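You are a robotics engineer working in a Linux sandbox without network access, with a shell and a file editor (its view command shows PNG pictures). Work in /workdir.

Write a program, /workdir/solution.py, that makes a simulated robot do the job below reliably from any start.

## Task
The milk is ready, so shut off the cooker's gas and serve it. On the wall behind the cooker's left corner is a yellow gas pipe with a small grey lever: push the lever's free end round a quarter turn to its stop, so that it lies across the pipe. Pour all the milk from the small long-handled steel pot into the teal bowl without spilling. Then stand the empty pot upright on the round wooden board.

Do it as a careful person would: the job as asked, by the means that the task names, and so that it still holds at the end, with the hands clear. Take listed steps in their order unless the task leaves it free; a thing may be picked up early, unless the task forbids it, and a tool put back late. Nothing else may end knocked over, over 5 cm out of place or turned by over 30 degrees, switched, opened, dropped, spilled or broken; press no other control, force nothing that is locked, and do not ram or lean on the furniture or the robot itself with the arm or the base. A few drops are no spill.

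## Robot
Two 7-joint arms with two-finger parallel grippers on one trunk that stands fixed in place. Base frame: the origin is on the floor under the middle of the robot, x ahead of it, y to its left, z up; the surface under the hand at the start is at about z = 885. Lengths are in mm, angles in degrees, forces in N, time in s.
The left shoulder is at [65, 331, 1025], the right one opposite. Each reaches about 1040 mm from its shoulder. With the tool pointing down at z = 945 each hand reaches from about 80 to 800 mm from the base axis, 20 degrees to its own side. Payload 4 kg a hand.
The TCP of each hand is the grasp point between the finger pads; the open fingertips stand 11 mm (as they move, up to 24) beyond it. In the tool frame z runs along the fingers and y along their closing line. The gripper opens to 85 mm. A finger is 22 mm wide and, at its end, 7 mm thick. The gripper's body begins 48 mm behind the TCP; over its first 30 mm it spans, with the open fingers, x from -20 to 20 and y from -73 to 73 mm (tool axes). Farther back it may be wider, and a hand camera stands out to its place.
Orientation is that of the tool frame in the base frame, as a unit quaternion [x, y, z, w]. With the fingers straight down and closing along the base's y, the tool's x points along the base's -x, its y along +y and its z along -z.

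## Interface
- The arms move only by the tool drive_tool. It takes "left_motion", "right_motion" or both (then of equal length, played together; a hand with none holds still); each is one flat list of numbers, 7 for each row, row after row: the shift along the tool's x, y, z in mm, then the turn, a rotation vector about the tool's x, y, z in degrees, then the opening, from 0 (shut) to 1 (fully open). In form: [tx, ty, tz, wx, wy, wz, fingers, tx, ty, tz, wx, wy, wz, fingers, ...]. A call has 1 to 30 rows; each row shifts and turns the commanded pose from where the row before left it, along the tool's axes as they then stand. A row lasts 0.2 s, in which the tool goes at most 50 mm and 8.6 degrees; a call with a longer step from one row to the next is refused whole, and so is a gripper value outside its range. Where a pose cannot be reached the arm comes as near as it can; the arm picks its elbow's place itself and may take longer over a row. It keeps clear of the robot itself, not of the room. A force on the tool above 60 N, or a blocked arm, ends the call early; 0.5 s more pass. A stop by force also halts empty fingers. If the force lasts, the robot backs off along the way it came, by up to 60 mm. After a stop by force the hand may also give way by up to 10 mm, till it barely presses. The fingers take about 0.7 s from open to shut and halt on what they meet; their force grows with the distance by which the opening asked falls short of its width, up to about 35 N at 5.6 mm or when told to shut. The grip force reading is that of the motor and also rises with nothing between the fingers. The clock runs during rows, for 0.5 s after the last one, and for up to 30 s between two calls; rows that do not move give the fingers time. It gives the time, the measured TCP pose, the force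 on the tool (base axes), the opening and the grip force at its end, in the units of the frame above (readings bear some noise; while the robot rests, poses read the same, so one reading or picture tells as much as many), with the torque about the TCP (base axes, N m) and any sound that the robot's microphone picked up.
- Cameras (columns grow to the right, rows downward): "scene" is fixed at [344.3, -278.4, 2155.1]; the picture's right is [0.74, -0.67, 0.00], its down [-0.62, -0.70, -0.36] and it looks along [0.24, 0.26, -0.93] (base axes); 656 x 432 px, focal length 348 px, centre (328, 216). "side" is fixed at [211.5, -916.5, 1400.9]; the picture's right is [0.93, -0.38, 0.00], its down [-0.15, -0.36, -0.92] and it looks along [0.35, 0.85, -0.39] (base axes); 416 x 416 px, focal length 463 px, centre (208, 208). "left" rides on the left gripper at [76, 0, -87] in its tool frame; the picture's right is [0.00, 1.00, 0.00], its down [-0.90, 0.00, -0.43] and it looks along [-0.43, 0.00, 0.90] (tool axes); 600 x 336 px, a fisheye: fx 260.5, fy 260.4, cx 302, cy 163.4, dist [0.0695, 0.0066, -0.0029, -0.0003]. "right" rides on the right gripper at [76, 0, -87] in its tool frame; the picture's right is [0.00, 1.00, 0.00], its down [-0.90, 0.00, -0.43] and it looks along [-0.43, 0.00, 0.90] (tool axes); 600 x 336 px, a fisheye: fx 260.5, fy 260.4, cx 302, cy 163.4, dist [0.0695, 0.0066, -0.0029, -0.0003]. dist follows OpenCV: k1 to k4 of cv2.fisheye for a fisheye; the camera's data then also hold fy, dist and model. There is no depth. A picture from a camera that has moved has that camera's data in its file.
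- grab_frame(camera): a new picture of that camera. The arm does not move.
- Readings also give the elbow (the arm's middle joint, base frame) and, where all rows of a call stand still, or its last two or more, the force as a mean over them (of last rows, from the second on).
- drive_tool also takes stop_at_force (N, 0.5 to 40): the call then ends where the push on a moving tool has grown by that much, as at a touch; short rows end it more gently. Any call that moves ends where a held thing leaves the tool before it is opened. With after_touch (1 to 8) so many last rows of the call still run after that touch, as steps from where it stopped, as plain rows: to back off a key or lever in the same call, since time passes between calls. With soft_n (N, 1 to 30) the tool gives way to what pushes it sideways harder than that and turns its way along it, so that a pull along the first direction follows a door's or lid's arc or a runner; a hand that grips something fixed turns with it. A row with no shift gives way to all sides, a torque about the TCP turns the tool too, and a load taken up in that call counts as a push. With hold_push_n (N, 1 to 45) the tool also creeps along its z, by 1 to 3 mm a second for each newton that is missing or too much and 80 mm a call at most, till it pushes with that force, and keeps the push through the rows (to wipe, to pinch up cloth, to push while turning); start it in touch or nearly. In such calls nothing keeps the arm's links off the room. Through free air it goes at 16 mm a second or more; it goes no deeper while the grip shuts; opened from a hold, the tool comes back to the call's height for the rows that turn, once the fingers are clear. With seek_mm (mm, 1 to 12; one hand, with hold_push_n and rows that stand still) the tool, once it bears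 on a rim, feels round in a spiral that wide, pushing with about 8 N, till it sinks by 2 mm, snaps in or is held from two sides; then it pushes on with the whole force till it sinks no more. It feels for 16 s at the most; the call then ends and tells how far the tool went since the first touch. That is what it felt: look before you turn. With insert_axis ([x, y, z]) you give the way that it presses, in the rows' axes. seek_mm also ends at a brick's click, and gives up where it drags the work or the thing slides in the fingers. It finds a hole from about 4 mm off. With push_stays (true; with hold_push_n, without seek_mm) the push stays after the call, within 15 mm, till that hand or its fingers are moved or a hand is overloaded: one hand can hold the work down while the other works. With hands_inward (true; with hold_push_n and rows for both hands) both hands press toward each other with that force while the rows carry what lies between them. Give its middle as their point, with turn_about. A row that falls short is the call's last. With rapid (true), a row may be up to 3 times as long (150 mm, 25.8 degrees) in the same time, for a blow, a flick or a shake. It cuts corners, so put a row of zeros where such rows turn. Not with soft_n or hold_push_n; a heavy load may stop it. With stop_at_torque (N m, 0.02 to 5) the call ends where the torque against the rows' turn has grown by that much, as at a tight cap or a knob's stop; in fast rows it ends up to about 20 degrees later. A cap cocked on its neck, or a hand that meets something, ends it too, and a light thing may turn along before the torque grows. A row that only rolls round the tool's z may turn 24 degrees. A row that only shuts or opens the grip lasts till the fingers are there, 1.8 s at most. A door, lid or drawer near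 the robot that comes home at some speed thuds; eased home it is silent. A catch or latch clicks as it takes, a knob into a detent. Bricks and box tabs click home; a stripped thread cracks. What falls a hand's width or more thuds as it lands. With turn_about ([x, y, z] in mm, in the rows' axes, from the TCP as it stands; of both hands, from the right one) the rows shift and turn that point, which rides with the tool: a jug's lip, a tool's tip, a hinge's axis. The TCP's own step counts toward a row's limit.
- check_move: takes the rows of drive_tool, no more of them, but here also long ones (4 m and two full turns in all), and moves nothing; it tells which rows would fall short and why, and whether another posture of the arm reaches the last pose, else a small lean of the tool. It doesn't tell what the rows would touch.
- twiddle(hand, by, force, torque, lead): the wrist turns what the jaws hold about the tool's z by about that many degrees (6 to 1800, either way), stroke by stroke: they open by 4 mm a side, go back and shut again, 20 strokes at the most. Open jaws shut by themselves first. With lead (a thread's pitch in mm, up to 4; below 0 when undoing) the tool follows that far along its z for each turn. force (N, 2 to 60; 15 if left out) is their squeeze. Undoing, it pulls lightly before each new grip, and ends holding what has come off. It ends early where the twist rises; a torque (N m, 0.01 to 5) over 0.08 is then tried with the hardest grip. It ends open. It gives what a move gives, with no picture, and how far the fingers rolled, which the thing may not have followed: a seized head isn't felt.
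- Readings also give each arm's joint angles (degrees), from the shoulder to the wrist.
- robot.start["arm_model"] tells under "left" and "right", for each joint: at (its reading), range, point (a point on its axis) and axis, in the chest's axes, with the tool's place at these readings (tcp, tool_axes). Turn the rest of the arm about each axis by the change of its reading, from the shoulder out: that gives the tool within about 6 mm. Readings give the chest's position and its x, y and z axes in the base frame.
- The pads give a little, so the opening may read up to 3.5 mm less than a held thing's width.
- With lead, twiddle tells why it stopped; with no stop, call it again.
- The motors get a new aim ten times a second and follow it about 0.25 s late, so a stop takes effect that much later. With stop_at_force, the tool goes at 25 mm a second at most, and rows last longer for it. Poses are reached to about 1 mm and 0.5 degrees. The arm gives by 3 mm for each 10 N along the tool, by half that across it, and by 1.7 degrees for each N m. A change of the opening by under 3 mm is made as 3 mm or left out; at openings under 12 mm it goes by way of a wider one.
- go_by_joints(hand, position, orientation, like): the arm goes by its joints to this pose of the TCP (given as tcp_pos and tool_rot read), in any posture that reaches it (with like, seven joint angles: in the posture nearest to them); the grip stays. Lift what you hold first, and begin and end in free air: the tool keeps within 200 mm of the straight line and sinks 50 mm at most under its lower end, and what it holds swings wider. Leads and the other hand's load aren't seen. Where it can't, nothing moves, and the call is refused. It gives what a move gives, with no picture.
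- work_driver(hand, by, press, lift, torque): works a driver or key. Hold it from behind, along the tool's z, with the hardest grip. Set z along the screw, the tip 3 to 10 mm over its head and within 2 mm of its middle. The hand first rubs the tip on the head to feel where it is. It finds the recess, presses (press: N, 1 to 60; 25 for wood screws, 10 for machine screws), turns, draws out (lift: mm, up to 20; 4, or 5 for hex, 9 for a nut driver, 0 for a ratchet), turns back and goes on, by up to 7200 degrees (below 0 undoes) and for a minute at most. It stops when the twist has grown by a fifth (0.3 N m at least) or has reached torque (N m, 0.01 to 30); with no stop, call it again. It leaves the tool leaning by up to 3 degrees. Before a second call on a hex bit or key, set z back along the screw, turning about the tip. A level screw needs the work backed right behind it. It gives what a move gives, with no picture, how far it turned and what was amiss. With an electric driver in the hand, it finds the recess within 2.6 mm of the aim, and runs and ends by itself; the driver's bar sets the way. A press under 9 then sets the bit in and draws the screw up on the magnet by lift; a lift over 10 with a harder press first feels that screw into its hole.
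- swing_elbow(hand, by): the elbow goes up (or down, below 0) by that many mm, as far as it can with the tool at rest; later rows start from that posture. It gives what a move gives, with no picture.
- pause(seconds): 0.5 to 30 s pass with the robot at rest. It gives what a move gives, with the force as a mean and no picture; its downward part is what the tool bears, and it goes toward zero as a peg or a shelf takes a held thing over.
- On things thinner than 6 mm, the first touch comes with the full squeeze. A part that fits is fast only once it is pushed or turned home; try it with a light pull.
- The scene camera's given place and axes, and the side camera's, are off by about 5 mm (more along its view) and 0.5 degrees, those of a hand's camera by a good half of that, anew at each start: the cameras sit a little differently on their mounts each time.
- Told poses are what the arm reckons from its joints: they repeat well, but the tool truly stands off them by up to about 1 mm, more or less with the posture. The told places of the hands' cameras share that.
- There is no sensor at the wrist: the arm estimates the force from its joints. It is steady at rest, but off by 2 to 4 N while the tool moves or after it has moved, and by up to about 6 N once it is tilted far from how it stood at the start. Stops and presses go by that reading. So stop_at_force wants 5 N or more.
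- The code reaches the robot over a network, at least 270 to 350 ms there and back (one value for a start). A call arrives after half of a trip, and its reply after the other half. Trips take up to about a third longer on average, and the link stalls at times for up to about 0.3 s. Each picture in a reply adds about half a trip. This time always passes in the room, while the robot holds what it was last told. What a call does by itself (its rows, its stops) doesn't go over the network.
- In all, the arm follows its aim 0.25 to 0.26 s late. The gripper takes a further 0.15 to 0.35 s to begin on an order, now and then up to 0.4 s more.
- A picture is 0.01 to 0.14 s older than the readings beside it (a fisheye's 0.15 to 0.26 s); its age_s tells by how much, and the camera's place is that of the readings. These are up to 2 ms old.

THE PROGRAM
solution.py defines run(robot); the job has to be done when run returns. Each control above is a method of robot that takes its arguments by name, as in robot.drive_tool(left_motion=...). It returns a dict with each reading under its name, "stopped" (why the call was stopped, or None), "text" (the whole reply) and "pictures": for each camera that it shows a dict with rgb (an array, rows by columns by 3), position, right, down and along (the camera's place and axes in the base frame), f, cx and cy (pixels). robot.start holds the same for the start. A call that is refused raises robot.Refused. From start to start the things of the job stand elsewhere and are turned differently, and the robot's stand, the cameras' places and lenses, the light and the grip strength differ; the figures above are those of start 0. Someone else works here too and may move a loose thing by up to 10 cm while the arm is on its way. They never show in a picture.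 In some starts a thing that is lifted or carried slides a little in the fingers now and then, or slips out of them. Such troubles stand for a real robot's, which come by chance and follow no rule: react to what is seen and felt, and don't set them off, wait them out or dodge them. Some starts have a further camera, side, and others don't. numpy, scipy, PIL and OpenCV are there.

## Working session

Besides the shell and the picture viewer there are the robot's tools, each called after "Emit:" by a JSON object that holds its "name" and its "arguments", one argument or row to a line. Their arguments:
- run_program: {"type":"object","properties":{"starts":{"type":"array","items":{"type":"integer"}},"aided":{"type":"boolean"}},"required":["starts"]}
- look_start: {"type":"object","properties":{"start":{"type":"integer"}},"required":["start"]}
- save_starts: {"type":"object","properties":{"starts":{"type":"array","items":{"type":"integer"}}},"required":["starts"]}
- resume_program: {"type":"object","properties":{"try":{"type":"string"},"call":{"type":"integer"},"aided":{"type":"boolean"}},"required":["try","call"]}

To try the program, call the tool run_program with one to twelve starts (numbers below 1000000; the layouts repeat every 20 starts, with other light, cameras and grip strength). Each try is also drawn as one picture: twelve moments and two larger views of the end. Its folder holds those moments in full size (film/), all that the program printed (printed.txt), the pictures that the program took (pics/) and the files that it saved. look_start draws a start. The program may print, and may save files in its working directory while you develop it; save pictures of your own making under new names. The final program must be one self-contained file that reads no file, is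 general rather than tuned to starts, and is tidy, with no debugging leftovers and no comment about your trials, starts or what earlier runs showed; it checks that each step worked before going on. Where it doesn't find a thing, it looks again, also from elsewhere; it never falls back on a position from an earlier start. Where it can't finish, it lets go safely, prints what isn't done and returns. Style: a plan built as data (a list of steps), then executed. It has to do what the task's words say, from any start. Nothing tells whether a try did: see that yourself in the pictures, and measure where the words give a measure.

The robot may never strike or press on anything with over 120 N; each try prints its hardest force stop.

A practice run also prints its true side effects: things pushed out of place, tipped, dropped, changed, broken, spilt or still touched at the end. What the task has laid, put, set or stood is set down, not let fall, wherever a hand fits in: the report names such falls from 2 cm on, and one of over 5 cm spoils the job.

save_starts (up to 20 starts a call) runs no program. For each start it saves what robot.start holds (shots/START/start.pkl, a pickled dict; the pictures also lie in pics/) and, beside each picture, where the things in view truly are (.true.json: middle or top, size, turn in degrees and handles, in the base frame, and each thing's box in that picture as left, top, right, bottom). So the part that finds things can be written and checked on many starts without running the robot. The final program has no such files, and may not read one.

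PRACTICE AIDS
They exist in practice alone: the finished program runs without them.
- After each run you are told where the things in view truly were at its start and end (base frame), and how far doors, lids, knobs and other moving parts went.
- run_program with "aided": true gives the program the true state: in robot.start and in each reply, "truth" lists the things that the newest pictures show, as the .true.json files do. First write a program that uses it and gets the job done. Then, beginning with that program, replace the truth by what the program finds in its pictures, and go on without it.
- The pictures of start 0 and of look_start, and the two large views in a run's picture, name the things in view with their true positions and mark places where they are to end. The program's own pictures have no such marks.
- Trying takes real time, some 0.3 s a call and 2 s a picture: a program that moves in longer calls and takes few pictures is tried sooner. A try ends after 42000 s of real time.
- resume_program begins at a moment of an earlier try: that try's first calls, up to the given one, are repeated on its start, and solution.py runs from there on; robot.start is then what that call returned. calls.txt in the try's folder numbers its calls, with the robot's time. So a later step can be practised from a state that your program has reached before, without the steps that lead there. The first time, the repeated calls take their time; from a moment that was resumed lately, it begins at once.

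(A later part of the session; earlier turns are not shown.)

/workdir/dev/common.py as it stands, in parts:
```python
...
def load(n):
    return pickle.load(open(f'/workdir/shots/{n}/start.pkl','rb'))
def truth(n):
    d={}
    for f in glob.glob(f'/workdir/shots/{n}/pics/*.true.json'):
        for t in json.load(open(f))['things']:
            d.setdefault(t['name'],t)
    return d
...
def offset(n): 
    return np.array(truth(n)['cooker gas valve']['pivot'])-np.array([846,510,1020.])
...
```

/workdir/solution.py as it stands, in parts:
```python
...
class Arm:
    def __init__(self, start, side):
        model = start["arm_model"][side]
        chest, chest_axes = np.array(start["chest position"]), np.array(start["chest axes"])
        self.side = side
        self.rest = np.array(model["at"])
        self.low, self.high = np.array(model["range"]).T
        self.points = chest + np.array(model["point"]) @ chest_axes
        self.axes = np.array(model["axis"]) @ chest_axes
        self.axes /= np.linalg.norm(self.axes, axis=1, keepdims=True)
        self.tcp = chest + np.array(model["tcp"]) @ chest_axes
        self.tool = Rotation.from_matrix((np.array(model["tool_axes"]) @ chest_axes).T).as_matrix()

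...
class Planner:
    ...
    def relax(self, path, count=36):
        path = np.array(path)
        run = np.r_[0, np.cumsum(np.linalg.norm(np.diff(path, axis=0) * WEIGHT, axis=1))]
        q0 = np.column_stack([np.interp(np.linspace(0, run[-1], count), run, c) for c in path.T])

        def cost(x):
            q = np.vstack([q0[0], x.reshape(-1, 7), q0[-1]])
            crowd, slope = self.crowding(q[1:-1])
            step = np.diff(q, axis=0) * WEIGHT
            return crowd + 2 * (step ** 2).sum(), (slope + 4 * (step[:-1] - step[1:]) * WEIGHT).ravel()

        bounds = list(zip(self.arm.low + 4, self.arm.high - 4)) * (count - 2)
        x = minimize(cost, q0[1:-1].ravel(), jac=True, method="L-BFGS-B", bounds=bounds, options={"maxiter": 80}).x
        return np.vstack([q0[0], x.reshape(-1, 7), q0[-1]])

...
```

```bash
cd /workdir/dev
cat > p1_geometry.py <<'E'
"""Shut the cooker's gas valve, pour the milk into the teal bowl and stand the pot on the board.

The left hand pushes the lever; the right hand carries the pot by a handle. Lengths are in mm, angles in
degrees, and poses are 4 x 4 matrices in the robot's base frame unless a name says otherwise.
"""
from collections import namedtuple

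import cv2
import numpy as np
from scipy import ndimage
from scipy.optimize import least_squares, minimize
from scipy.spatial.transform import Rotation

X, Y, Z = np.eye(3)


class Trouble(Exception):
    """A step did not work."""


# ---------------------------------------------------------------- geometry

def shift(x=0.0, y=0.0, z=0.0):
    pose = np.eye(4)
    pose[:3, 3] = x, y, z
    return pose


def turn(axis, degrees):
    pose = np.eye(4)
    pose[:3, :3] = Rotation.from_rotvec(np.multiply(axis, degrees), degrees=True).as_matrix()
    return pose


def place(pose, points):
    return np.asarray(points, float) @ np.swapaxes(pose[..., :3, :3], -1, -2) + (
        pose[..., None, :3, 3] if np.ndim(points) > 1 else pose[..., :3, 3])


def heading_of(pose):
    return np.degrees(np.arctan2(pose[1, 0], pose[0, 0]))


def pointing(heading, dip):
    """Tool whose fingers point along a heading and dip below level, with the camera on top."""
    return turn(Z, heading) @ turn(Y, dip + 90) @ turn(Z, 180)


def twist_between(a, b):
    return Rotation.from_matrix(np.swapaxes(a[..., :3, :3], -1, -2) @ b[..., :3, :3]).as_rotvec(degrees=True)


def blend(a, b, share):
    """The pose a share of the way from a to b; either may be a stack of poses."""
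    pose = a + (b - a) * share
    pose[..., :3, :3] = a[..., :3, :3] @ Rotation.from_rotvec(twist_between(a, b) * share, degrees=True).as_matrix()
    return pose


def steps_between(a, b, step, swing):
    length = np.linalg.norm(b[..., :3, 3] - a[..., :3, 3], axis=-1).max()
    angle = np.linalg.norm(twist_between(a, b), axis=-1).max()
    return max(1, int(np.ceil(max(length / step, angle / swing))))


def ring(radius, z, count):
    angles = np.linspace(0, 2 * np.pi, count, endpoint=False)
    return np.column_stack([radius * np.cos(angles), radius * np.sin(angles), np.full(count, z)])


def distances(a, b):
    square = (a * a).sum(-1)[..., None] + (b * b).sum(-1)[..., None, :] - 2 * a @ np.swapaxes(b, -1, -2)
    return np.sqrt(np.maximum(square, 0))


class Box:
    def __init__(self, low, high, frame=np.eye(4)):
        self.half = np.subtract(high, low) / 2
        self.inverse = np.linalg.inv(frame @ shift(*(low + self.half)))

    def distance(self, points):
        excess = np.abs(place(self.inverse, points)) - self.half
        return np.linalg.norm(np.maximum(excess, 0), axis=-1) + np.minimum(excess.max(-1), 0)


class Post:
    """An upright cylinder that reaches from below up to its top."""

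    def __init__(self, centre, radius, top):
        self.centre, self.radius, self.top = np.array(centre[:2]), radius, top

    def distance(self, points):
        out = np.linalg.norm(points[..., :2] - self.centre, axis=-1) - self.radius
        over = points[..., 2] - self.top
        return np.hypot(np.maximum(out, 0), np.maximum(over, 0)) + np.minimum(np.maximum(out, over), 0)


# ---------------------------------------------------------------- shapes of the things

COUNTER_Z, HOB_Z, GRATE_Z = 890.0, 900.0, 915.0
BOWL_RADIUS, BOWL_TOP = 72.5, COUNTER_Z + 63
BOARD_RADIUS, BOARD_TOP = 80.0, COUNTER_Z + 16

# The pot's frame lies in the middle of its foot, with x along the handles.
POT_RADIUS, POT_HEIGHT = 52.0, 65.0
HANDLE_Z, HANDLE_WIDTH, HANDLE_END = 54.0, 55.0, 86.0
POT_HULL = np.vstack([ring(POT_RADIUS, 0, 12), ring(POT_RADIUS, POT_HEIGHT, 12),
                      [[x * HANDLE_END, y * HANDLE_WIDTH / 2, HANDLE_Z] for x in (-1, 1) for y in (-1, 1)]])

# The valve's frame lies on its pivot, with x into the wall; the lever shuts from up (0) toward -y (90).
LEVER_X, LEVER_WIDTH, LEVER_LENGTH = -24.0, 14.0, 65.0

# The kitchen's frame lies on the floor under the middle of the cooker's grates, with x toward the wall.
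VALVE_IN_KITCHEN = shift(279, 408, 1020)
DOOR_IN_KITCHEN = shift(271, 539, 0) @ turn(Z, 6)


def furniture(kitchen):
    fixed = [((293, -1600, 0), (700, 520, 2600)),        # wall
             ((-292, -1600, 0), (293, 400, COUNTER_Z)),  # counter
             ((-345, -282, 0), (293, 278, GRATE_Z)),     # cooker with its knobs and rail
             ((243, -282, 0), (293, 278, 945)),          # its back ledge
             ((-200, 30, 900), (-25, 225, 1095)),        # kettle
             ((-140, -1300, 1000), (293, -760, 2600)),   # boiler
             ((-2000, 1100, 0), (700, 2000, 2600)),      # chairs and the other door leaf
             ((-2000, -2000, 2250), (700, 2000, 2600))]  # ceiling
    door = [((-697, -22, 0), (0, 22, 2100)), ((-680, -85, 900), (-505, 85, 960)), ((-665, -70, 960), (-635, 70, 1110))]
    return [Box(*box, kitchen) for box in fixed] + [Box(*box, kitchen @ DOOR_IN_KITCHEN) for box in door]


E
cat > p2_arms.py <<'E'
# ---------------------------------------------------------------- arm model and path planning

TRUNK = [Box((-95, -470, 600), (160, 470, 742)), Box((-100, -42, 740), (-15, 42, 1500)),
         Box((-95, -125, 1400), (105, 125, 1620))]
SHOULDERS = [Post((60, 330), 55, 1075), Post((60, -330), 55, 1075)]

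# Balls that cover the arm: (share of the link, radius), and for the hand (x, y, z, radius) in the tool's frame.
UPPER_ARM = np.array([[0.3, 55], [0.45, 52], [0.6, 52], [0.73, 55], [0.86, 62], [1.0, 72]])
FOREARM = np.array([[0.2, 60], [0.4, 50], [0.6, 48], [0.8, 54], [1.0, 60]])
HAND = np.array([[0, 0, -250, 50], [0, 0, -200, 48], [0, 0, -155, 48], [0, 0, -110, 46], [58, -25, -165, 28],
                 [58, 25, -165, 28], [76, 0, -92, 30], [-50, 0, -105, 28], [0, -45, -68, 30], [0, 45, -68, 30],
                 [0, -40, -30, 20], [0, 40, -30, 20], [0, 0, -5, 14]], float)
JOINT_WEIGHT = np.array([1, 1.3, 0.9, 1, 0.6, 0.6, 0.35])
JOINT_SPARE = np.array([42, 35, 42, 20, 42, 25, 42])


class Arm:
    """Kinematics of one arm, for stacks of postures."""

    def __init__(self, start, side):
        model = start["arm_model"][side]
        chest, chest_axes = np.array(start["chest position"]), np.array(start["chest axes"])
        self.rest = np.array(model["at"])
        self.low, self.high = np.array(model["range"]).T
        self.points = chest + np.array(model["point"]) @ chest_axes
        self.axes = np.array(model["axis"]) @ chest_axes
        self.axes /= np.linalg.norm(self.axes, axis=1, keepdims=True)
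        self.tool = shift(*(chest + np.array(model["tcp"]) @ chest_axes))
        self.tool[:3, :3] = Rotation.from_matrix((np.array(model["tool_axes"]) @ chest_axes).T).as_matrix()

    def chain(self, q):
        """Points and axes of the joints, and the tool's pose."""
        q = np.atleast_2d(q)
        moved, points, axes = np.tile(np.eye(4), (len(q), 1, 1)), [], []
        for angle, point, axis in zip(np.radians(q - self.rest).T[..., None, None], self.points, self.axes):
            points.append(place(moved, point))
            axes.append(moved[:, :3, :3] @ axis)
            cross = np.cross(np.eye(3), axis)
            moved[:, :3, :3] = moved[:, :3, :3] @ (np.eye(3) + np.sin(angle) * cross + (1 - np.cos(angle)) * (cross @ cross))
            moved[:, :3, 3] = points[-1] - moved[:, :3, :3] @ point
        return np.stack(points, 1), np.stack(axes, 1), moved @ self.tool

    def solve(self, pose, q, rounds):
        """Least-motion inverse kinematics from the postures q, and which of them arrived."""
        for _ in range(rounds):
            points, axes, tool = self.chain(q)
            spin = Rotation.from_matrix(pose[..., :3, :3] @ tool[:, :3, :3].transpose(0, 2, 1)).as_rotvec()
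            miss = np.hstack([pose[..., :3, 3] - tool[:, :3, 3], 200 * spin])
            jacobian = np.concatenate([np.cross(axes, tool[:, None, :3, 3] - points), 200 * axes], 2)
            step = (jacobian @ np.linalg.solve(jacobian.transpose(0, 2, 1) @ jacobian + 100 * np.eye(6), miss[..., None]))[..., 0]
            step *= np.minimum(1, 0.4 / (np.abs(step).max(1, keepdims=True) + 1e-9))
            q = np.clip(q + np.degrees(step), self.low + 4, self.high - 4)
        return q, np.linalg.norm(miss, axis=1) < 1.5

    def balls(self, q, hand=HAND):
        points, _, tool = self.chain(q)
        shoulder, elbow, wrist = points[:, 1:2], points[:, 3:4], points[:, 5:6]
        centres = [shoulder + (elbow - shoulder) * UPPER_ARM[:, :1], elbow + (wrist - elbow) * FOREARM[:, :1],
                   place(tool, hand[:, :3])]
        return np.concatenate(centres, 1), np.r_[UPPER_ARM[:, 1], FOREARM[:, 1], hand[:, 3]]


def joint_line(a, b, step=2.0):
    return np.linspace(a, b, int(np.abs(b - a).max() / step) + 2)


class Planner:
    """Keeps one arm, and what it carries, clear of the room and of the rest of the robot."""

    def __init__(self, arm, obstacles, other_arm, load=()):
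        self.arm, self.obstacles, self.other_arm = arm, obstacles + TRUNK, other_arm
        self.hand = np.vstack([HAND] + [[*point, 0] for point in load])
        self.random = np.random.default_rng(0)

    def gaps(self, q):
        """Free room round each ball of each posture."""
        centres, radii = self.arm.balls(q, self.hand)
        upper, hand = len(UPPER_ARM) - 1, len(UPPER_ARM) + len(FOREARM) + 1
        gap = np.min([thing.distance(centres) for thing in self.obstacles], 0)
        gap = np.minimum(gap, (distances(centres, self.other_arm[0]) - self.other_arm[1]).min(-1))
        for shoulder in SHOULDERS:
            gap[:, upper:] = np.minimum(gap[:, upper:], shoulder.distance(centres[:, upper:]))
        gap[:, hand:] = np.minimum(gap[:, hand:], (distances(centres[:, hand:], centres[:, :upper]) - radii[:upper]).min(-1))
        return gap - radii

    def clearance(self, q):
        return self.gaps(q).min(1)

    def postures(self, pose, count=200):
        """Distinct postures that reach a pose."""
        q, arrived = self.arm.solve(pose, self.random.uniform(self.arm.low, self.arm.high, (count, 7)) * 0.8, 50)
        q = q[arrived & (self.clearance(q) > 0)]
        return q[np.unique(np.round(q[:, :3] / 12), axis=0, return_index=True)[1]]

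    def rehearse(self, q, ways):
        """Follow each way (a list of poses) from its posture as drive_tool would: its cost and last posture."""
        ways, last = np.asarray(ways), self.arm.chain(q)[2]
        arrived, tightest, spare, motion = True, np.inf, np.inf, 0
        for pose in np.swapaxes(ways, 0, 1):
            count = steps_between(last, pose, 30, 7)
            for k in range(1, count + 1):
                before = q
                q, there = self.arm.solve(blend(last, pose, k / count), q, 4)
                arrived = arrived & there
                tightest = np.minimum(tightest, self.gaps(q))
                spare = np.minimum(spare, np.minimum(q - self.arm.low, self.arm.high - q))
                motion = motion + np.abs(q - before).max(1)
            last = pose
        arm_and_hand = len(UPPER_ARM) + len(FOREARM) + len(HAND)
        comfort = np.where(np.arange(tightest.shape[1]) < arm_and_hand, 75, 30)
        cost = (np.maximum(comfort - tightest, 0) ** 2).sum(1) / 10 + (np.maximum(JOINT_SPARE - spare, 0) ** 2).sum(1) / 3
        safe = arrived & (tightest[:, :arm_and_hand].min(1) > 3) & (tightest.min(1) > -8)
        return np.where(safe, cost + motion, np.inf), q

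    def crowding(self, q, comfort):
        probes = np.atleast_2d(q)[:, None] + np.vstack([np.zeros(7), 0.2 * np.eye(7)])
        crowd = (np.maximum(comfort - self.gaps(probes.reshape(-1, 7)), 0) ** 3).sum(1).reshape(-1, 8) / 400
        return crowd[:, 0].sum(), (crowd[:, 1:] - crowd[:, :1]) / 0.2

    def escape(self, q, wanted=45.0):
        """A nearby posture that has backed straight away from whatever is close."""
        for _ in range(40):
            if self.clearance(q)[0] >= wanted:
                break
            slope = self.crowding(q, wanted + 10)[1][0] / JOINT_WEIGHT ** 2
            q = np.clip(q - 0.5 * slope / np.abs(slope).max(), self.arm.low + 1, self.arm.high - 1)
        return q

    def search(self, a, b, margin):
        """A free path of postures from a to b, by two random trees that grow toward each other."""
        def free_part(p, q):
            line = joint_line(p, q)
            return line[:np.argmin(np.r_[self.clearance(line) >= margin, False])]

        def grow(tree, goal, reach):
            branch = min(tree, key=lambda path: np.sum(((path[-1] - goal) * JOINT_WEIGHT) ** 2))
            part = free_part(branch[-1], branch[-1] + (goal - branch[-1]) * min(1, reach / (np.abs(goal - branch[-1]).max() + 1e-9)))
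            if len(part) > 1:
                tree.append(branch + [part[-1]])
            return tree[-1][-1]

        trees = [[a]], [[b]]
        for k in range(3000):
            new = grow(trees[k % 2], self.random.uniform(self.arm.low + 15, self.arm.high - 15), 40)
            if np.allclose(grow(trees[1 - k % 2], new, 400), new):
                break
        else:
            raise Trouble("there is no free way for the arm")
        path = trees[0][-1] + trees[1][-1][-2::-1]
        for _ in range(80):
            path = np.vstack([joint_line(p, q, 6)[:-1] for p, q in zip(path, path[1:])] + [b])
            i, j = np.sort(self.random.choice(len(path), 2, replace=False))
            part = free_part(path[i], path[j])
            if len(part) and np.allclose(part[-1], path[j]):
                path = np.vstack([path[:i + 1], path[j:]])
        return path

    def relax(self, path, count=36):
        """Pull a path taut while pushing it away from obstacles."""
        run = np.r_[0, np.cumsum(np.linalg.norm(np.diff(path, axis=0) * JOINT_WEIGHT, axis=1))]
        even = np.column_stack([np.interp(np.linspace(0, run[-1], count), run, joint) for joint in path.T])

        def cost(inner):
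            crowd, slope = self.crowding(inner.reshape(-1, 7), 75)
            step = np.diff(np.vstack([path[0], inner.reshape(-1, 7), path[-1]]), axis=0) * JOINT_WEIGHT
            return crowd + 2 * (step ** 2).sum(), (slope + 4 * (step[:-1] - step[1:]) * JOINT_WEIGHT).ravel()

        bounds = list(zip(self.arm.low + 4, self.arm.high - 4)) * (count - 2)
        inner = minimize(cost, even[1:-1].ravel(), jac=True, method="L-BFGS-B", bounds=bounds, options={"maxiter": 80}).x
        return np.vstack([path[0], inner.reshape(-1, 7), path[-1]])

    def corners(self, path):
        """The few postures of a path that keep its clearance and that go_by_joints can join."""
        gap, found, i = self.clearance(path), [], 0
        while i < len(path) - 1:
            for j in range(len(path) - 1, i, -1):
                line = joint_line(path[i], path[j])
                tcp = self.arm.chain(line)[2][:, :3, 3]
                bulge = np.linalg.norm(tcp - np.linspace(tcp[0], tcp[-1], len(tcp)), axis=1).max()
                sink = min(tcp[0, 2], tcp[-1, 2]) - tcp[:, 2].min()
                if bulge < 120 and sink < 30 and self.clearance(line).min() > min(gap[i:j + 1].min(), 55) - 5:
                    break
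            found.append(path[j])
            i = j
        return found

    def route(self, a, b):
        """Postures that lead from a to b."""
        def worst(path):
            return min(self.clearance(joint_line(p, q)).min() for p, q in zip(path, path[1:]))

        if worst([a, b]) >= min(50, self.clearance(np.array([a, b])).min() - 1):
            return self.corners(joint_line(a, b, 6))
        ends = np.array([self.escape(a), self.escape(b)])
        rough = self.search(*ends, min(28, self.clearance(ends).min() - 2))
        path = [a, ends[0], *self.corners(max(self.relax(rough), rough, key=worst)), b]
        return [q for p, q in zip(path, path[1:]) if np.abs(q - p).max() > 0.1]


E
cat > p4_body.py <<'E'
# ---------------------------------------------------------------- the robot

class Body:
    """Moves the robot and keeps its latest readings."""

    def __init__(self, robot):
        self.robot, self.readings = robot, robot.start
        self.arms = {side: Arm(robot.start, side) for side in ("left", "right")}
        self.opening = {"left": 1.0, "right": 1.0}

    def read(self, side, name):
        return np.array(self.readings[f"{side}_{name}"])

    def joints(self, side):
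        return self.read(side, "joint angles")

    def tool(self, side):
        pose = shift(*self.read(side, "tcp_pos"))
        pose[:3, :3] = Rotation.from_quat(self.read(side, "tool_rot")).as_matrix()
        return pose

    def planner(self, side, obstacles, load=()):
        other = "left" if side == "right" else "right"
        centres, radii = self.arms[other].balls(self.joints(other))
        return Planner(self.arms[side], obstacles, (centres[0], radii), load)

    def travel(self, side, posture, obstacles):
        """Take the empty hand to a posture by a planned way through the joints."""
        for corner in self.planner(side, obstacles).route(self.joints(side), posture):
            pose = self.arms[side].chain(corner)[2][0]
            self.readings = self.robot.go_by_joints(
                hand=side, position=pose[:3, 3].tolist(), like=corner.tolist(),
                orientation=Rotation.from_matrix(pose[:3, :3]).as_quat().tolist())
            LOG(self, side, 'leg', corner)  #DEV
            if self.readings["stopped"]:
                raise Trouble(f"the {side} arm was stopped on its way")

    def drive(self, side, poses, **options):
        """Pass through the poses, one a row; tells why the call was stopped, if it was."""
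        last, rows = self.tool(side), []
        for pose in poses:
            rows.append([*(np.linalg.inv(last) @ pose)[:3, 3], *twist_between(last, pose), self.opening[side]])
            last = pose
        for first in range(0, len(rows), 30):
            self.readings = self.robot.drive_tool(**{f"{side}_motion": np.ravel(rows[first:first + 30]).tolist()}, **options)
            LOG(self, side, f'drive{len(rows)}', poses[min(first + 29, len(rows) - 1)])  #DEV
            if self.readings["stopped"]:
                break
        return self.readings["stopped"]

    def glide(self, side, goal, step=20.0, swing=4.0):
        """Go straight to a pose, starting and ending gently."""
        start = self.tool(side)
        count = steps_between(start, goal, step, swing) + 1
        calls = -(-count // 30)
        shares = (1 - np.cos(np.linspace(0, np.pi, -(-count // calls) + 1)[1:])) / 2
        for call in range(calls):
            if self.drive(side, [blend(start, goal, (call + share) / calls) for share in shares]):
                raise Trouble(f"the {side} arm was stopped: {self.readings['stopped']}")

    def feel(self, side, goal, force, step=2.0):
        """Creep toward a pose; true if a touch ended the move."""
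        start = self.tool(side)
        count = steps_between(start, goal, step, 1.0)
        return bool(self.drive(side, [blend(start, goal, k / count) for k in range(1, count + 1)], stop_at_force=force))

    def grip(self, side, opening, rows=2):
        self.opening[side] = opening
        self.drive(side, [self.tool(side)] * rows)

    def look(self, camera):
        return View(self.robot.grab_frame(camera=camera)["pictures"][camera])


E
cat > devlog.py <<'E'
def LOG(body, side, what, target=None):
    np.set_printoptions(suppress=True, linewidth=200, precision=1)
    r = body.readings
    extra = [l for l in r['text'].split('\n') if l and not l.startswith(('time_s', 'left_', 'right_', 'chest ')) and 'joints allow' not in l]
    d = ''
    if target is not None:
        d = f"dq{np.abs(body.joints(side) - target).max():.0f}" if target.ndim == 1 else f"dp{(body.tool(side) - target)[:3, 3].round(1)}"
    print(f"  {r['time_s']:.0f} {side[0]} {what} p{body.read(side,'tcp_pos').round()} q{body.joints(side).round().astype(int)} {d} F{body.read(side,'contact_force')} T{body.read(side,'torque').round(2).tolist()} w{r[side+'_grip_width']} g{r[side+'_grasp_force']}", *extra)


E
cat > e2.py <<'E'
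View = lambda p: p

def lever_tip(valve, angle, hand, radius=50.0, off=0.0):
    a = np.radians(angle)
    along, ahead = np.array([0, -np.sin(a), np.cos(a)]), np.array([0, -np.cos(a), -np.sin(a)])
    support = LEVER_WIDTH / 2 + 7 * abs(np.cos(a)) + 11 * abs(np.sin(a))
    return valve @ shift(*(LEVER_X * X + radius * along - (support + off) * ahead)) @ hand @ shift(z=-8)

def pour_pose(bowl, heading, side, tilt):
    lean = turn(Z, side * 68)
    pose = turn(Z, heading) @ lean @ turn(Y, tilt) @ shift(-POT_RADIUS, 0, -POT_HEIGHT) @ lean.T
    low = place(pose, POT_HULL)[:, 2].min()
    back = place(turn(Z, heading) @ lean, np.array([-20.0, 0, 0]))
    return shift(bowl[0] + back[0], bowl[1] + back[1], BOWL_TOP + 14 - low) @ pose

def run(robot):
    T = {t['name']: t for t in robot.start['truth']}
    valve = shift(*T['cooker gas valve']['pivot']); kitchen = valve @ np.linalg.inv(VALVE_IN_KITCHEN)
    body = Body(robot); room = furniture(kitchen)
    pot = shift(*T['small pot']['centre'][:2], GRATE_Z) @ turn(Z, T['small pot']['yaw'])
    bowl, board = T['bowl']['centre'], T['round serving board']['centre']
    P = body.planner('left', room + [Post(pot[:3, 3], 90, 985)])
    best = []
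    for h, d in [(12, 15), (22, 15), (12, 30), (22, 30)]:
        hand = pointing(h, d)
        way = [valve @ shift(-110, -35, 25) @ hand, valve @ shift(-85, 5, 25) @ hand, lever_tip(valve, 0, hand, off=8) @ shift(z=-35), lever_tip(valve, 0, hand, off=8)]
        way += [lever_tip(valve, a, hand) for a in (30, 60, 90)] + [lever_tip(valve, 90, hand, off=15), valve @ shift(-110, -35, 25) @ hand]
        q = P.postures(way[0]); cost, _ = P.rehearse(q, [way])
        cost = cost + 0.5 * np.linalg.norm((q - body.joints('left')) * JOINT_WEIGHT, axis=1)
        print(h, d, len(q), cost.min().round(), q[cost.argmin()].round()); best.append((cost.min(), q[cost.argmin()], hand, way))
    cost, q, hand, way = min(best, key=lambda b: b[0])
    body.travel('left', q, room); body.look('left')
    body.glide('left', way[1]); body.look('left')
    body.grip('left', 0)
    body.glide('left', way[2]); body.feel('left', way[3], 8, 4)
    for a0 in (0, 25, 50):
        body.drive('left', [lever_tip(valve, a, hand) for a in range(a0 + 5, a0 + 26, 5)])
    print([t['now'] for t in robot.grab_frame(camera='left')['truth'] if 'valve' in t['name']])
    body.feel('left', lever_tip(valve, 90, hand, off=-10), 12, 1.5)
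    print('stop at', (body.tool('left') - lever_tip(valve, 90, hand))[:3, 3], [t['now'] for t in robot.grab_frame(camera='left')['truth'] if 'valve' in t['name']])
    body.glide('left', way[-2]); body.glide('left', way[-1]); body.grip('left', 1); body.look('left')

    room = room + [Post(bowl, 75, BOWL_TOP), Post(board, 80, BOARD_TOP)]
    best = []
    for dip in (35, 50):
        grasp = shift(-70, 0, HANDLE_Z) @ pointing(0, dip)
        P = body.planner('right', room)
        first = pot @ grasp @ shift(z=-80)
        q = P.postures(first); c0, q1 = P.rehearse(q, [[pot @ grasp, shift(z=70) @ pot @ grasp]])
        c0 = c0 + 0.3 * np.linalg.norm((q - body.joints('right')) * JOINT_WEIGHT, axis=1)
        k = np.argsort(c0)[:10]; q, q1, c0 = q[k], q1[k], c0[k]
        P = body.planner('right', room, place(np.linalg.inv(grasp), POT_HULL))
        opts = [(h, s) for h in range(-150, 61, 15) for s in (1, -1)]
        ways = np.array([[pour_pose(bowl, h, s, t) @ grasp for t in (0, 30, 60, 90, 115, 60, 0)] for h, s in opts])
        c1, q2 = P.rehearse(np.repeat(q1, len(opts), 0), np.tile(ways, (len(q1), 1, 1, 1)))
        c = c1 + np.repeat(c0, len(opts)); k = c.argmin()
        print(dip, c[k].round(), c0[k // len(opts)].round(), q[k // len(opts)].round(), opts[k % len(opts)], np.isfinite(c).sum())
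        best.append((c[k], grasp, q[k // len(opts)], opts[k % len(opts)]))
    _, grasp, q, (h, s) = min(best, key=lambda b: b[0])
    body.travel('right', q, room + [Post(pot[:3, 3], 60, 985)]); body.look('right')
    body.glide('right', pot @ grasp, 12); body.look('right')
    body.grip('right', 0, 4); body.look('right')
    def tell():
        t = [t for t in robot.grab_frame(camera='right')['truth'] if t['name'] == 'small pot']
        robot.grab_frame(camera='side')
        if t: print('POT', t[0]['centre'], t[0]['yaw'], t[0]['tilt'], 'expect', place(body.tool('right') @ np.linalg.inv(grasp), np.array([0, 0, 32.5])).round(1), {k: v for k, v in t[0].items() if k not in ('centre', 'size', 'box', 'name')})
    body.glide('right', shift(z=70) @ pot @ grasp, 10); tell()
    body.glide('right', pour_pose(bowl, h, s, 0) @ grasp); tell()
    for a, b in [(0, 30), (30, 60), (60, 90), (90, 115)]:
        body.drive('right', [pour_pose(bowl, h, s, t) @ grasp for t in np.linspace(a, b, 21)[1:]]); tell()
    robot.pause(seconds=2)
    body.drive('right', [pour_pose(bowl, h, s, t) @ grasp for t in np.linspace(115, 0, 30)[1:]]); tell()
    P = body.planner('right', room, place(np.linalg.inv(grasp), POT_HULL))
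    hs = np.arange(-120, 31, 15)
    ways = np.array([[shift(*board[:2], z) @ turn(Z, a) @ grasp for z in (975, BOARD_TOP)] for a in hs])
    c, _ = P.rehearse(np.tile(body.joints('right'), (len(hs), 1)), ways); print(c.round())
    way = ways[c.argmin()]
    body.glide('right', way[0]); tell()
    body.glide('right', shift(z=15) @ way[1], 10)
    body.feel('right', shift(z=-10) @ way[1], 6, 1.5); tell()
    body.grip('right', 1, 4)
    body.glide('right', body.tool('right') @ shift(z=-80)); tell()
    body.look('scene')
E
cat p1_geometry.py p2_arms.py p4_body.py devlog.py e2.py > ../solution.py
```

```text
(no output)
```

Emit:
{"name": "run_program", "arguments": {
  "starts": [0],
  "aided": true
}}

```text
start 0: the program crashed; ended at 0 s after 0 calls; force stops 0; side effects: none; picture: runs/004_start0/film.png
truly, at the start (base frame, mm): cooker gas valve middle [828.0, 510.0, 1035.0], turned to 90.0 degrees (shut 0.0, open 90.0); small pot middle [685.0, -40.0, 948.0], turned 0.0 degrees; bowl middle [398.0, -382.0, 922.0], turned 47.0 degrees; round serving board middle [621.0, -332.0, 898.0], turned -20.0 degrees; french door lever middle [220.0, 576.0, 930.0], turned to -0.0 degrees (shut 0.0, open 40.0); right french door middle [494.0, 605.0, 972.0], turned to 96.0 degrees (shut 0.0, open 100.0); front right burner knob middle [290.0, -100.0, 815.0], turned to 0.0 degrees (shut 0.0, open 160.0); ignition button middle [296.0, -30.0, 815.0], slid to -0.0 (shut 0.0, open 4.0); kettle lid middle [457.0, 243.0, 1022.0], turned 80.0 degrees; back right burner knob middle [290.0, 65.0, 815.0], turned to 0.0 degrees (shut 0.0, open 160.0); stove kettle middle [455.0, 230.0, 1002.0], turned 80.0 degrees
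truly, at the end (base frame, mm): cooker gas valve middle [828.0, 510.0, 1035.0], turned to 90.0 degrees (shut 0.0, open 90.0); small pot middle [685.0, -40.0, 948.0], turned 0.0 degrees; bowl middle [398.0, -382.0, 922.0], turned 47.0 degrees; round serving board middle [621.0, -332.0, 898.0], turned -20.0 degrees; french door lever middle [220.0, 576.0, 930.0], turned to -0.0 degrees (shut 0.0, open 40.0); right french door middle [494.0, 605.0, 972.0], turned to 96.0 degrees (shut 0.0, open 100.0); front right burner knob middle [290.0, -100.0, 815.0], turned to 0.0 degrees (shut 0.0, open 160.0); ignition button middle [296.0, -30.0, 815.0], slid to -0.0 (shut 0.0, open 4.0); kettle lid middle [457.0, 243.0, 1022.0], turned 80.0 degrees; back right burner knob middle [290.0, 65.0, 815.0], turned to 0.0 degrees (shut 0.0, open 160.0); stove kettle middle [455.0, 230.0, 1002.0], turned 80.0 degrees
truly, parts that move: cooker gas valve turns from 0 (shut) to 90 (open) degrees: 90 at the start, 90 to 90 on the way, 90 at the end; french door lever turns from 0 (shut) to 40 (open) degrees: -0 at the start, -0 to -0 on the way, -0 at the end; right french door turns from 0 (shut) to 100 (open) degrees: 96 at the start, 96 to 96 on the way, 96 at the end; front right burner knob turns from 0 (shut) to 160 (open) degrees: 0 at the start, 0 to 0 on the way, 0 at the end; ignition button slides from 0 (shut) to 4 (open) mm: -0 at the start, -0 to -0 on the way, -0 at the end; back right burner knob turns from 0 (shut) to 160 (open) degrees: 0 at the start, 0 to 0 on the way, 0 at the end
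12 15 26 1783.0 [-16.  31.  -5. 115.  -2. -41.   4.]
Traceback (most recent call last):
  File "solution.py", line 441, in run
    q = P.postures(way[0]); cost, _ = P.rehearse(q, [way])
                                      ~~~~~~~~~~^^^^^^^^^^
  File "solution.py", line 230, in rehearse
    count = steps_between(last, pose, 30, 7)
  File "solution.py", line 61, in steps_between
    length = np.linalg.norm(b[..., :3, 3] - a[..., :3, 3], axis=-1).max()
ValueError: zero-size array to reduction operation maximum which has no identity
```

```bash
cd /workdir/dev; python3 - <<'E'
s=open('p1_geometry.py').read()
s=s.replace("""             ((-200, 30, 900), (-25, 225, 1095)),        # kettle
""","""             ((-135, 30, 900), (-85, 210, 1093)),        # kettle's spout and handle
""")
s=s.replace("""    return [Box(*box, kitchen) for box in fixed] + [Box(*box, kitchen @ DOOR_IN_KITCHEN) for box in door]""",
"""    kettle = Post(place(kitchen, np.array([-110, 141, 0])), 82, 1025)
    return [Box(*box, kitchen) for box in fixed] + [Box(*box, kitchen @ DOOR_IN_KITCHEN) for box in door] + [kettle]""")
open('p1_geometry.py','w').write(s)
E
cat > t_valveplan.py <<'E'
from common import load,truth
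exec(open('p1_geometry.py').read()+open('p2_arms.py').read()+open('p4_body.py').read()+open('e2.py').read())
np.set_printoptions(precision=0,suppress=True,linewidth=190)
class R: pass
for n in (0,1,3,4,7,8,16,17):
    R.start=load(n); T=truth(n); body=Body(R)
    valve = shift(*T['cooker gas valve']['pivot']); kitchen = valve @ np.linalg.inv(VALVE_IN_KITCHEN); room=furniture(kitchen)
    P=body.planner('left',room); print(n,T['cooker gas valve']['pivot'])
    for d in (10,20,30,40):
        row=[]
        for h in (0,8,16,24):
            hand = pointing(h, d)
            way = [valve @ shift(-110, -25, 35) @ hand, valve @ shift(-85, 5, 35) @ hand, lever_tip(valve, 0, hand, off=8) @ shift(z=-35), lever_tip(valve, 0, hand, off=8)]
            way += [lever_tip(valve, a, hand) for a in (30, 60, 90)] + [lever_tip(valve, 90, hand, off=15), valve @ shift(-110, -25, 35) @ hand]
            q=P.postures(way[0])
            if not len(q): row.append('none');continue
            c,_=P.rehearse(q,[way]); k=c.argmin()
            g=np.min([P.gaps(x)[0] for x in [q[k]]+[P.rehearse(q[k:k+1],[way[:i+1]])[1] for i in (1,3,6)]],0)
            row.append(f'{c[k]:5.0f} arm{g[:11].min():3.0f} hand{g[11:19].min():3.0f} {q[k][[1,3,5]]}')
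        print('  ',d,' | '.join(row))
E
time python3 t_valveplan.py
```

```text
0 [846.0, 510.0, 1020.0]
   10   inf arm -8 hand  8 [-55. 112.  78.] |  1793 arm 35 hand 37 [ 33. 116. -49.] |  1526 arm 13 hand 57 [ 33. 116. -49.] | none
   20   inf arm  5 hand 21 [-43. 107. -61.] |  1693 arm 35 hand 37 [ 33. 112. -39.] |  1016 arm 40 hand 57 [ 28. 111. -30.] |  1138 arm 27 hand 49 [ 29. 109. -33.]
   30   inf arm 19 hand 37 [-34. 100. -44.] |  1740 arm 34 hand 36 [ 50. 105. -56.] |  1000 arm 69 hand 53 [ 50. 105.  44.] |   858 arm 73 hand 52 [ 27. 102.  -7.]
   40   inf arm 35 hand 25 [-34.  90.  44.] |  1952 arm 33 hand 35 [ 53.  95. -63.] |  1258 arm 67 hand 35 [41. 95. 38.] |  1103 arm100 hand 33 [44. 94. 34.]
1 [846.0, 460.0, 1020.0]
   10   inf arm -5 hand 12 [-42. 116.  65.] |  1723 arm 35 hand 37 [ 33. 119. -51.] |  1527 arm 13 hand 57 [ 32. 118. -50.] | none
   20   inf arm  2 hand 19 [-32. 111. -44.] |  1690 arm 35 hand 37 [ 32. 114. -36.] |  1030 arm 40 hand 57 [ 27. 112. -31.] |  1141 arm 27 hand 49 [ 28. 110. -34.]
   30   inf arm  3 hand 19 [-33. 103. -39.] |  1739 arm 34 hand 36 [ 52. 107. -53.] |  1000 arm 72 hand 53 [ 25. 105.  -9.] |   856 arm 73 hand 52 [ 30. 103.  -4.]
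   40   inf arm 11 hand 25 [-31.  93. -37.] |  1952 arm 33 hand 35 [ 46.  97. -50.] |  1258 arm 67 hand 35 [41. 96. 35.] |  1102 arm100 hand 33 [45. 94. 33.]
3 [896.0, 460.0, 1020.0]
   10   inf arm  4 hand 22 [-42. 107. -56.] |  1717 arm 35 hand 37 [ 36. 109. -45.] |  1601 arm 13 hand 57 [ 36. 108. -44.] | none
   20   inf arm  3 hand 20 [-42. 101. -48.] |  1698 arm 35 hand 37 [ 37. 105. -32.] |  1043 arm 40 hand 57 [ 32. 103. -27.] |  1176 arm 27 hand 49 [ 34. 100. -36.]
   30   inf arm 16 hand 33 [-35.  94. -32.] |  1748 arm 34 hand 36 [ 45.  97. -38.] |  1006 arm 72 hand 53 [30. 95. -5.] |   869 arm 68 hand 52 [38. 94.  5.]
   40   inf arm 34 hand 29 [-35.  83.  35.] |  1961 arm 33 hand 35 [39. 86. 34.] |  1260 arm 67 hand 35 [47. 86. 38.] |  1106 arm 86 hand 33 [51. 84. 38.]
4 [796.0, 460.0, 1020.0]
   10   inf arm -8 hand  8 [-39. 125.  71.] |  1723 arm 35 hand 37 [ 29. 128. -56.] |  1495 arm 14 hand 57 [ 29. 127. -56.] | none
   20   inf arm -7 hand  9 [-43. 119. -65.] |  1687 arm 35 hand 37 [ 29. 123. -41.] |  1026 arm 40 hand 57 [ 23. 122. -33.] |  1118 arm 27 hand 49 [ 24. 119. -36.]
   30   inf arm  2 hand 18 [-24. 112. -35.] |  1740 arm 34 hand 36 [ 48. 115. -55.] |   998 arm 72 hand 53 [ 46. 115.  40.] |   865 arm 68 hand 52 [ 27. 113.  -7.]
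   40   inf arm  9 hand 25 [-23. 103.  30.] |  1952 arm 33 hand 35 [ 53. 106.  64.] |  1257 arm 67 hand 35 [ 43. 106.  42.] |  1103 arm 83 hand 33 [ 40. 104.  30.]
7 [796.0, 510.0, 1020.0]
   10   inf arm -8 hand  8 [-55. 121. -87.] |  1714 arm 35 hand 37 [ 30. 125. -57.] |  1445 arm 13 hand 57 [ 30. 125. -55.] | none
   20   inf arm -6 hand  9 [-43. 116.  69.] |  1689 arm 35 hand 37 [ 30. 121. -45.] |  1010 arm 40 hand 57 [ 23. 120. -33.] |  1103 arm 27 hand 49 [ 25. 118. -39.]
   30   inf arm  4 hand 20 [-35. 108. -54.] |  1741 arm 34 hand 36 [ 42. 113. -54.] |   997 arm 72 hand 53 [ 44. 114.  44.] |   858 arm 73 hand 52 [ 22. 112. -10.]
   40   inf arm 10 hand 25 [-33.  99. -49.] |  1952 arm 33 hand 35 [ 48. 104.  62.] |  1256 arm 67 hand 35 [ 45. 104. -49.] |  1104 arm 94 hand 33 [ 29. 103.  19.]
8 [946.0, 410.0, 1020.0]
   10   inf arm  8 hand 26 [-43.  99. -45.] |  1787 arm 36 hand 37 [ 42. 100. -38.] |  1753 arm 13 hand 57 [ 41.  98. -42.] | none
   20   inf arm  5 hand 21 [-43.  93. -36.] |  1737 arm 35 hand 37 [ 48.  96. -30.] |  1094 arm 40 hand 57 [ 38.  93. -20.] |  1220 arm 27 hand 49 [39. 88. 31.]
   30   inf arm 17 hand 34 [-38.  85. -22.] |  1751 arm 34 hand 36 [55. 88. 40.] |  1007 arm 72 hand 53 [41. 85.  8.] |   859 arm 73 hand 52 [42. 82. 10.]
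   40   inf arm 23 hand 33 [-40.  74. -33.] |  1974 arm 33 hand 35 [51. 76. 44.] |  1267 arm 67 hand 35 [52. 75. 40.] |  1116 arm 82 hand 33 [50. 71. 34.]
16 [996.0, 260.0, 1020.0]
   10   inf arm-11 hand  8 [-50.  87. -30.] |  2302 arm 28 hand 37 [ 73.  86. -26.] |  2251 arm  5 hand 57 [-75.  78.  14.] | none
   20   inf arm-36 hand 21 [-44.  81. -13.] |  2262 arm 33 hand 37 [66. 81. 25.] |  1867 arm 30 hand 57 [-55.  73.   4.] |  2412 arm 17 hand 49 [ 57.  69. -17.]
   30   inf arm-32 hand 11 [-94.  72. -80.] |  2665 arm 19 hand 36 [54. 72. 22.] |  1874 arm 19 hand 53 [55. 67. 22.] |  2401 arm  6 hand 52 [-62.  57.  32.]
   40   inf arm-22 hand 14 [-50.  59.  36.] |   inf arm-30 hand 35 [-46.  57.  30.] |   inf arm-41 hand 35 [-48.  53.  37.] |   inf arm-35 hand 21 [-85.  45.  82.]
17 [896.0, 560.0, 1020.0]
   10   inf arm-10 hand 47 [-58.  99.  74.] |  1732 arm 36 hand 37 [ 38. 104. -44.] |  1573 arm 13 hand 57 [ 40. 104. -43.] | none
   20   inf arm-13 hand 24 [-68.  94.  80.] |  1713 arm 35 hand 37 [ 39.  99. -39.] |  1048 arm 40 hand 57 [ 34.  99. -23.] |  1176 arm 27 hand 49 [ 36.  98. -31.]
   30   inf arm-10 hand 38 [-70.  86.  84.] |  1744 arm 34 hand 36 [51. 92. 53.] |  1007 arm 71 hand 53 [47. 93. 38.] |   874 arm 73 hand 52 [33. 91. -3.]
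   40   inf arm 24 hand 17 [-62.  76.  78.] |  1960 arm 33 hand 35 [ 50.  81. -55.] |  1264 arm 67 hand 35 [40. 82. 33.] |  1109 arm 96 hand 33 [47. 81. 37.]
real	0m26.074s
user	0m25.745s
sys	0m0.148s
```

```bash
cd /workdir/dev; sed -i 's/\[(12, 15), (22, 15), (12, 30), (22, 30)\]/[(16, 22), (22, 28)]/; s/shift(-110, -35, 25)/shift(-110, -25, 35)/g; s/shift(-85, 5, 25)/shift(-85, 5, 35)/' e2.py; cat p1_geometry.py p2_arms.py p4_body.py devlog.py e2.py > ../solution.py
```

```text
(no output)
```

Emit:
{"name": "run_program", "arguments": {
  "starts": [0],
  "aided": true
}}

```text
start 0: the program crashed; ended at 125 s after 59 calls; force stops 0; side effects: spilled 147 ml or g; small pot is still touched; something was spilt; picture: runs/005_start0/film.png
truly, at the start (base frame, mm): cooker gas valve middle [828.0, 510.0, 1035.0], turned to 90.0 degrees (shut 0.0, open 90.0); small pot middle [685.0, -40.0, 948.0], turned 0.0 degrees; bowl middle [398.0, -382.0, 922.0], turned 47.0 degrees; round serving board middle [621.0, -332.0, 898.0], turned -20.0 degrees; french door lever middle [220.0, 576.0, 930.0], turned to -0.0 degrees (shut 0.0, open 40.0); right french door middle [494.0, 605.0, 972.0], turned to 96.0 degrees (shut 0.0, open 100.0); front right burner knob middle [290.0, -100.0, 815.0], turned to 0.0 degrees (shut 0.0, open 160.0); ignition button middle [296.0, -30.0, 815.0], slid to -0.0 (shut 0.0, open 4.0); kettle lid middle [457.0, 243.0, 1022.0], turned 80.0 degrees; back right burner knob middle [290.0, 65.0, 815.0], turned to 0.0 degrees (shut 0.0, open 160.0); stove kettle middle [455.0, 230.0, 1002.0], turned 80.0 degrees
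truly, at the end (base frame, mm): cooker gas valve middle [828.0, 495.0, 1020.0], turned to -0.0 degrees (shut 0.0, open 90.0); small pot middle [617.0, -339.0, 952.0], turned -72.0 degrees; bowl middle [366.0, -394.0, 922.0], turned 36.0 degrees; round serving board middle [621.0, -332.0, 898.0], turned -20.0 degrees; oil bottle middle [776.0, -390.0, 1005.0], turned -90.0 degrees; vinegar bottle middle [776.0, -460.0, 1000.0], turned -80.0 degrees; right french door middle [494.0, 605.0, 972.0], turned to 96.0 degrees (shut 0.0, open 100.0); fig jam jar middle [796.0, -545.0, 947.0], turned -90.0 degrees; pudding box middle [671.0, -625.0, 945.0], turned -80.0 degrees; kettle lid middle [457.0, 243.0, 1022.0], turned 80.0 degrees; small basket middle [646.0, -635.0, 933.0], turned -90.0 degrees; hand cream tube middle [621.0, -645.0, 965.0], turned -90.0 degrees; stove kettle middle [455.0, 230.0, 1002.0], turned 80.0 degrees; front right burner knob middle [290.0, -100.0, 815.0], turned to 0.0 degrees (shut 0.0, open 160.0); ignition button middle [296.0, -30.0, 815.0], slid to -0.0 (shut 0.0, open 4.0)
truly, parts that move: cooker gas valve turns from 0 (shut) to 90 (open) degrees: 90 at the start, -0 to 90 on the way, -0 at the end; french door lever turns from 0 (shut) to 40 (open) degrees: -0 at the start, -0 to -0 on the way, -0 at the end; right french door turns from 0 (shut) to 100 (open) degrees: 96 at the start, 96 to 96 on the way, 96 at the end; front right burner knob turns from 0 (shut) to 160 (open) degrees: 0 at the start, 0 to 0 on the way, 0 at the end; ignition button slides from 0 (shut) to 4 (open) mm: -0 at the start, -0 to -0 on the way, -0 at the end; back right burner knob turns from 0 (shut) to 160 (open) degrees: 0 at the start, 0 to 0 on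 the way, 0 at the end; back left burner knob turns from 0 (shut) to 160 (open) degrees: 0 at the start, 0 to 0 on the way, 0 at the end; front left burner knob turns from 0 (shut) to 160 (open) degrees: 0 at the start, 0 to 0 on the way, 0 at the end
 F[-1.1  1.1 -1.9] T[0.11, -0.21, 0.24] w58.0 g34.5
POT [515.0, -362.0, 996.0] -72.0 71 expect [ 478.  -393.8 1021.4] {'yaw': -72.0, 'tilt': 71, 'foot_top_z': [889.0, 1104.0]}
  95 r drive20 p[ 475. -328. 1061.] q[  12   16  -31  114 -117  -78  -32] dp[-0.  -0.2 -0.1] F[-0.4 -1.2 -1.9] T[0.42, -0.03, 0.21] w58.0 g33.5
POT [516.0, -362.0, 1022.0] -48.0 88 expect [ 471.9 -392.8 1028.2] {'yaw': -48.0, 'tilt': 88, 'foot_top_z': [928.0, 1116.0]}
  101 r drive20 p[ 438. -322. 1050.] q[  30   25  -29  134 -102  -92  -86] dp[ 0.4  0.4 -0.5] F[-1.2  1.4 -1.9] T[0.41, 0.01, 0.31] w58.0 g33.6
POT [492.0, -359.0, 1039.0] -40.0 106 expect [ 450.2 -389.  1024.4] {'yaw': -40.0, 'tilt': 106, 'foot_top_z': [964.0, 1114.0]}
  107 r drive20 p[ 404. -318. 1043.] q[  51   46  -14  141 -108 -104 -132] dp[-0.3 -0.3 -0.1] F[-1.1  1.4 -2.3] T[0.43, 0.28, 0.34] w58.0 g33.4
POT [457.0, -355.0, 1058.0] -40.0 120 expect [ 425.  -386.1 1028.2] {'yaw': -40.0, 'tilt': 120, 'foot_top_z': [982.0, 1134.0]}
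  118 r drive29 p[ 504. -332. 1022.] q[   7   41  -20   66 -145 -108   34] dp[ 0.1 -0.1  0.5] F[ 0.6  0.7 -0.3] T[0.13, -0.05, 0.13] w58.0 g33.9
POT [490.0, -358.0, 962.0] -118.0 56 expect [ 469.4 -392.   999.7] {'yaw': -118.0, 'tilt': 56, 'foot_top_z': [870.0, 1055.0]}
[  inf   inf 1397. 1392. 1392. 1404. 1526. 1826. 2203.   inf   inf]
  122 r drive13 p[ 602. -265. 1028.] q[  13   40  -28   69 -126  -94   61] dp[-0.4 -0.3 -1. ] F[-0.6  1.  -2. ] T[0.0, -0.05, 0.06] w58.0 g33.8
POT [611.0, -295.0, 970.0] -73.0 56 expect [ 620.5 -332.4 1006.5] {'yaw': -73.0, 'tilt': 56, 'foot_top_z': [878.0, 1062.0]}
  125 r drive7 p[ 603. -265.  980.] q[  13   43  -27   74 -125  -89   56] dp[-0.1 -0.2  5.1] F[-0.1  2.  -0.6] T[0.0, -0.05, 0.17] w22.1 g2.7 stopped in row 6 (right hand): the held thing left the tool; the commanded pose is now the measured one
Traceback (most recent call last):
  File "solution.py", line 493, in run
    body.glide('right', shift(z=15) @ way[1], 10)
    ~~~~~~~~~~^^^^^^^^^^^^^^^^^^^^^^^^^^^^^^^^^^^
  File "solution.py", line 389, in glide
    raise Trouble(f"the {side} arm was stopped: {self.readings['stopped']}")
<run_path>.Trouble: the right arm was stopped: stopped in row 6 (right hand): the held thing left the tool; the commanded pose is now the measured one
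```

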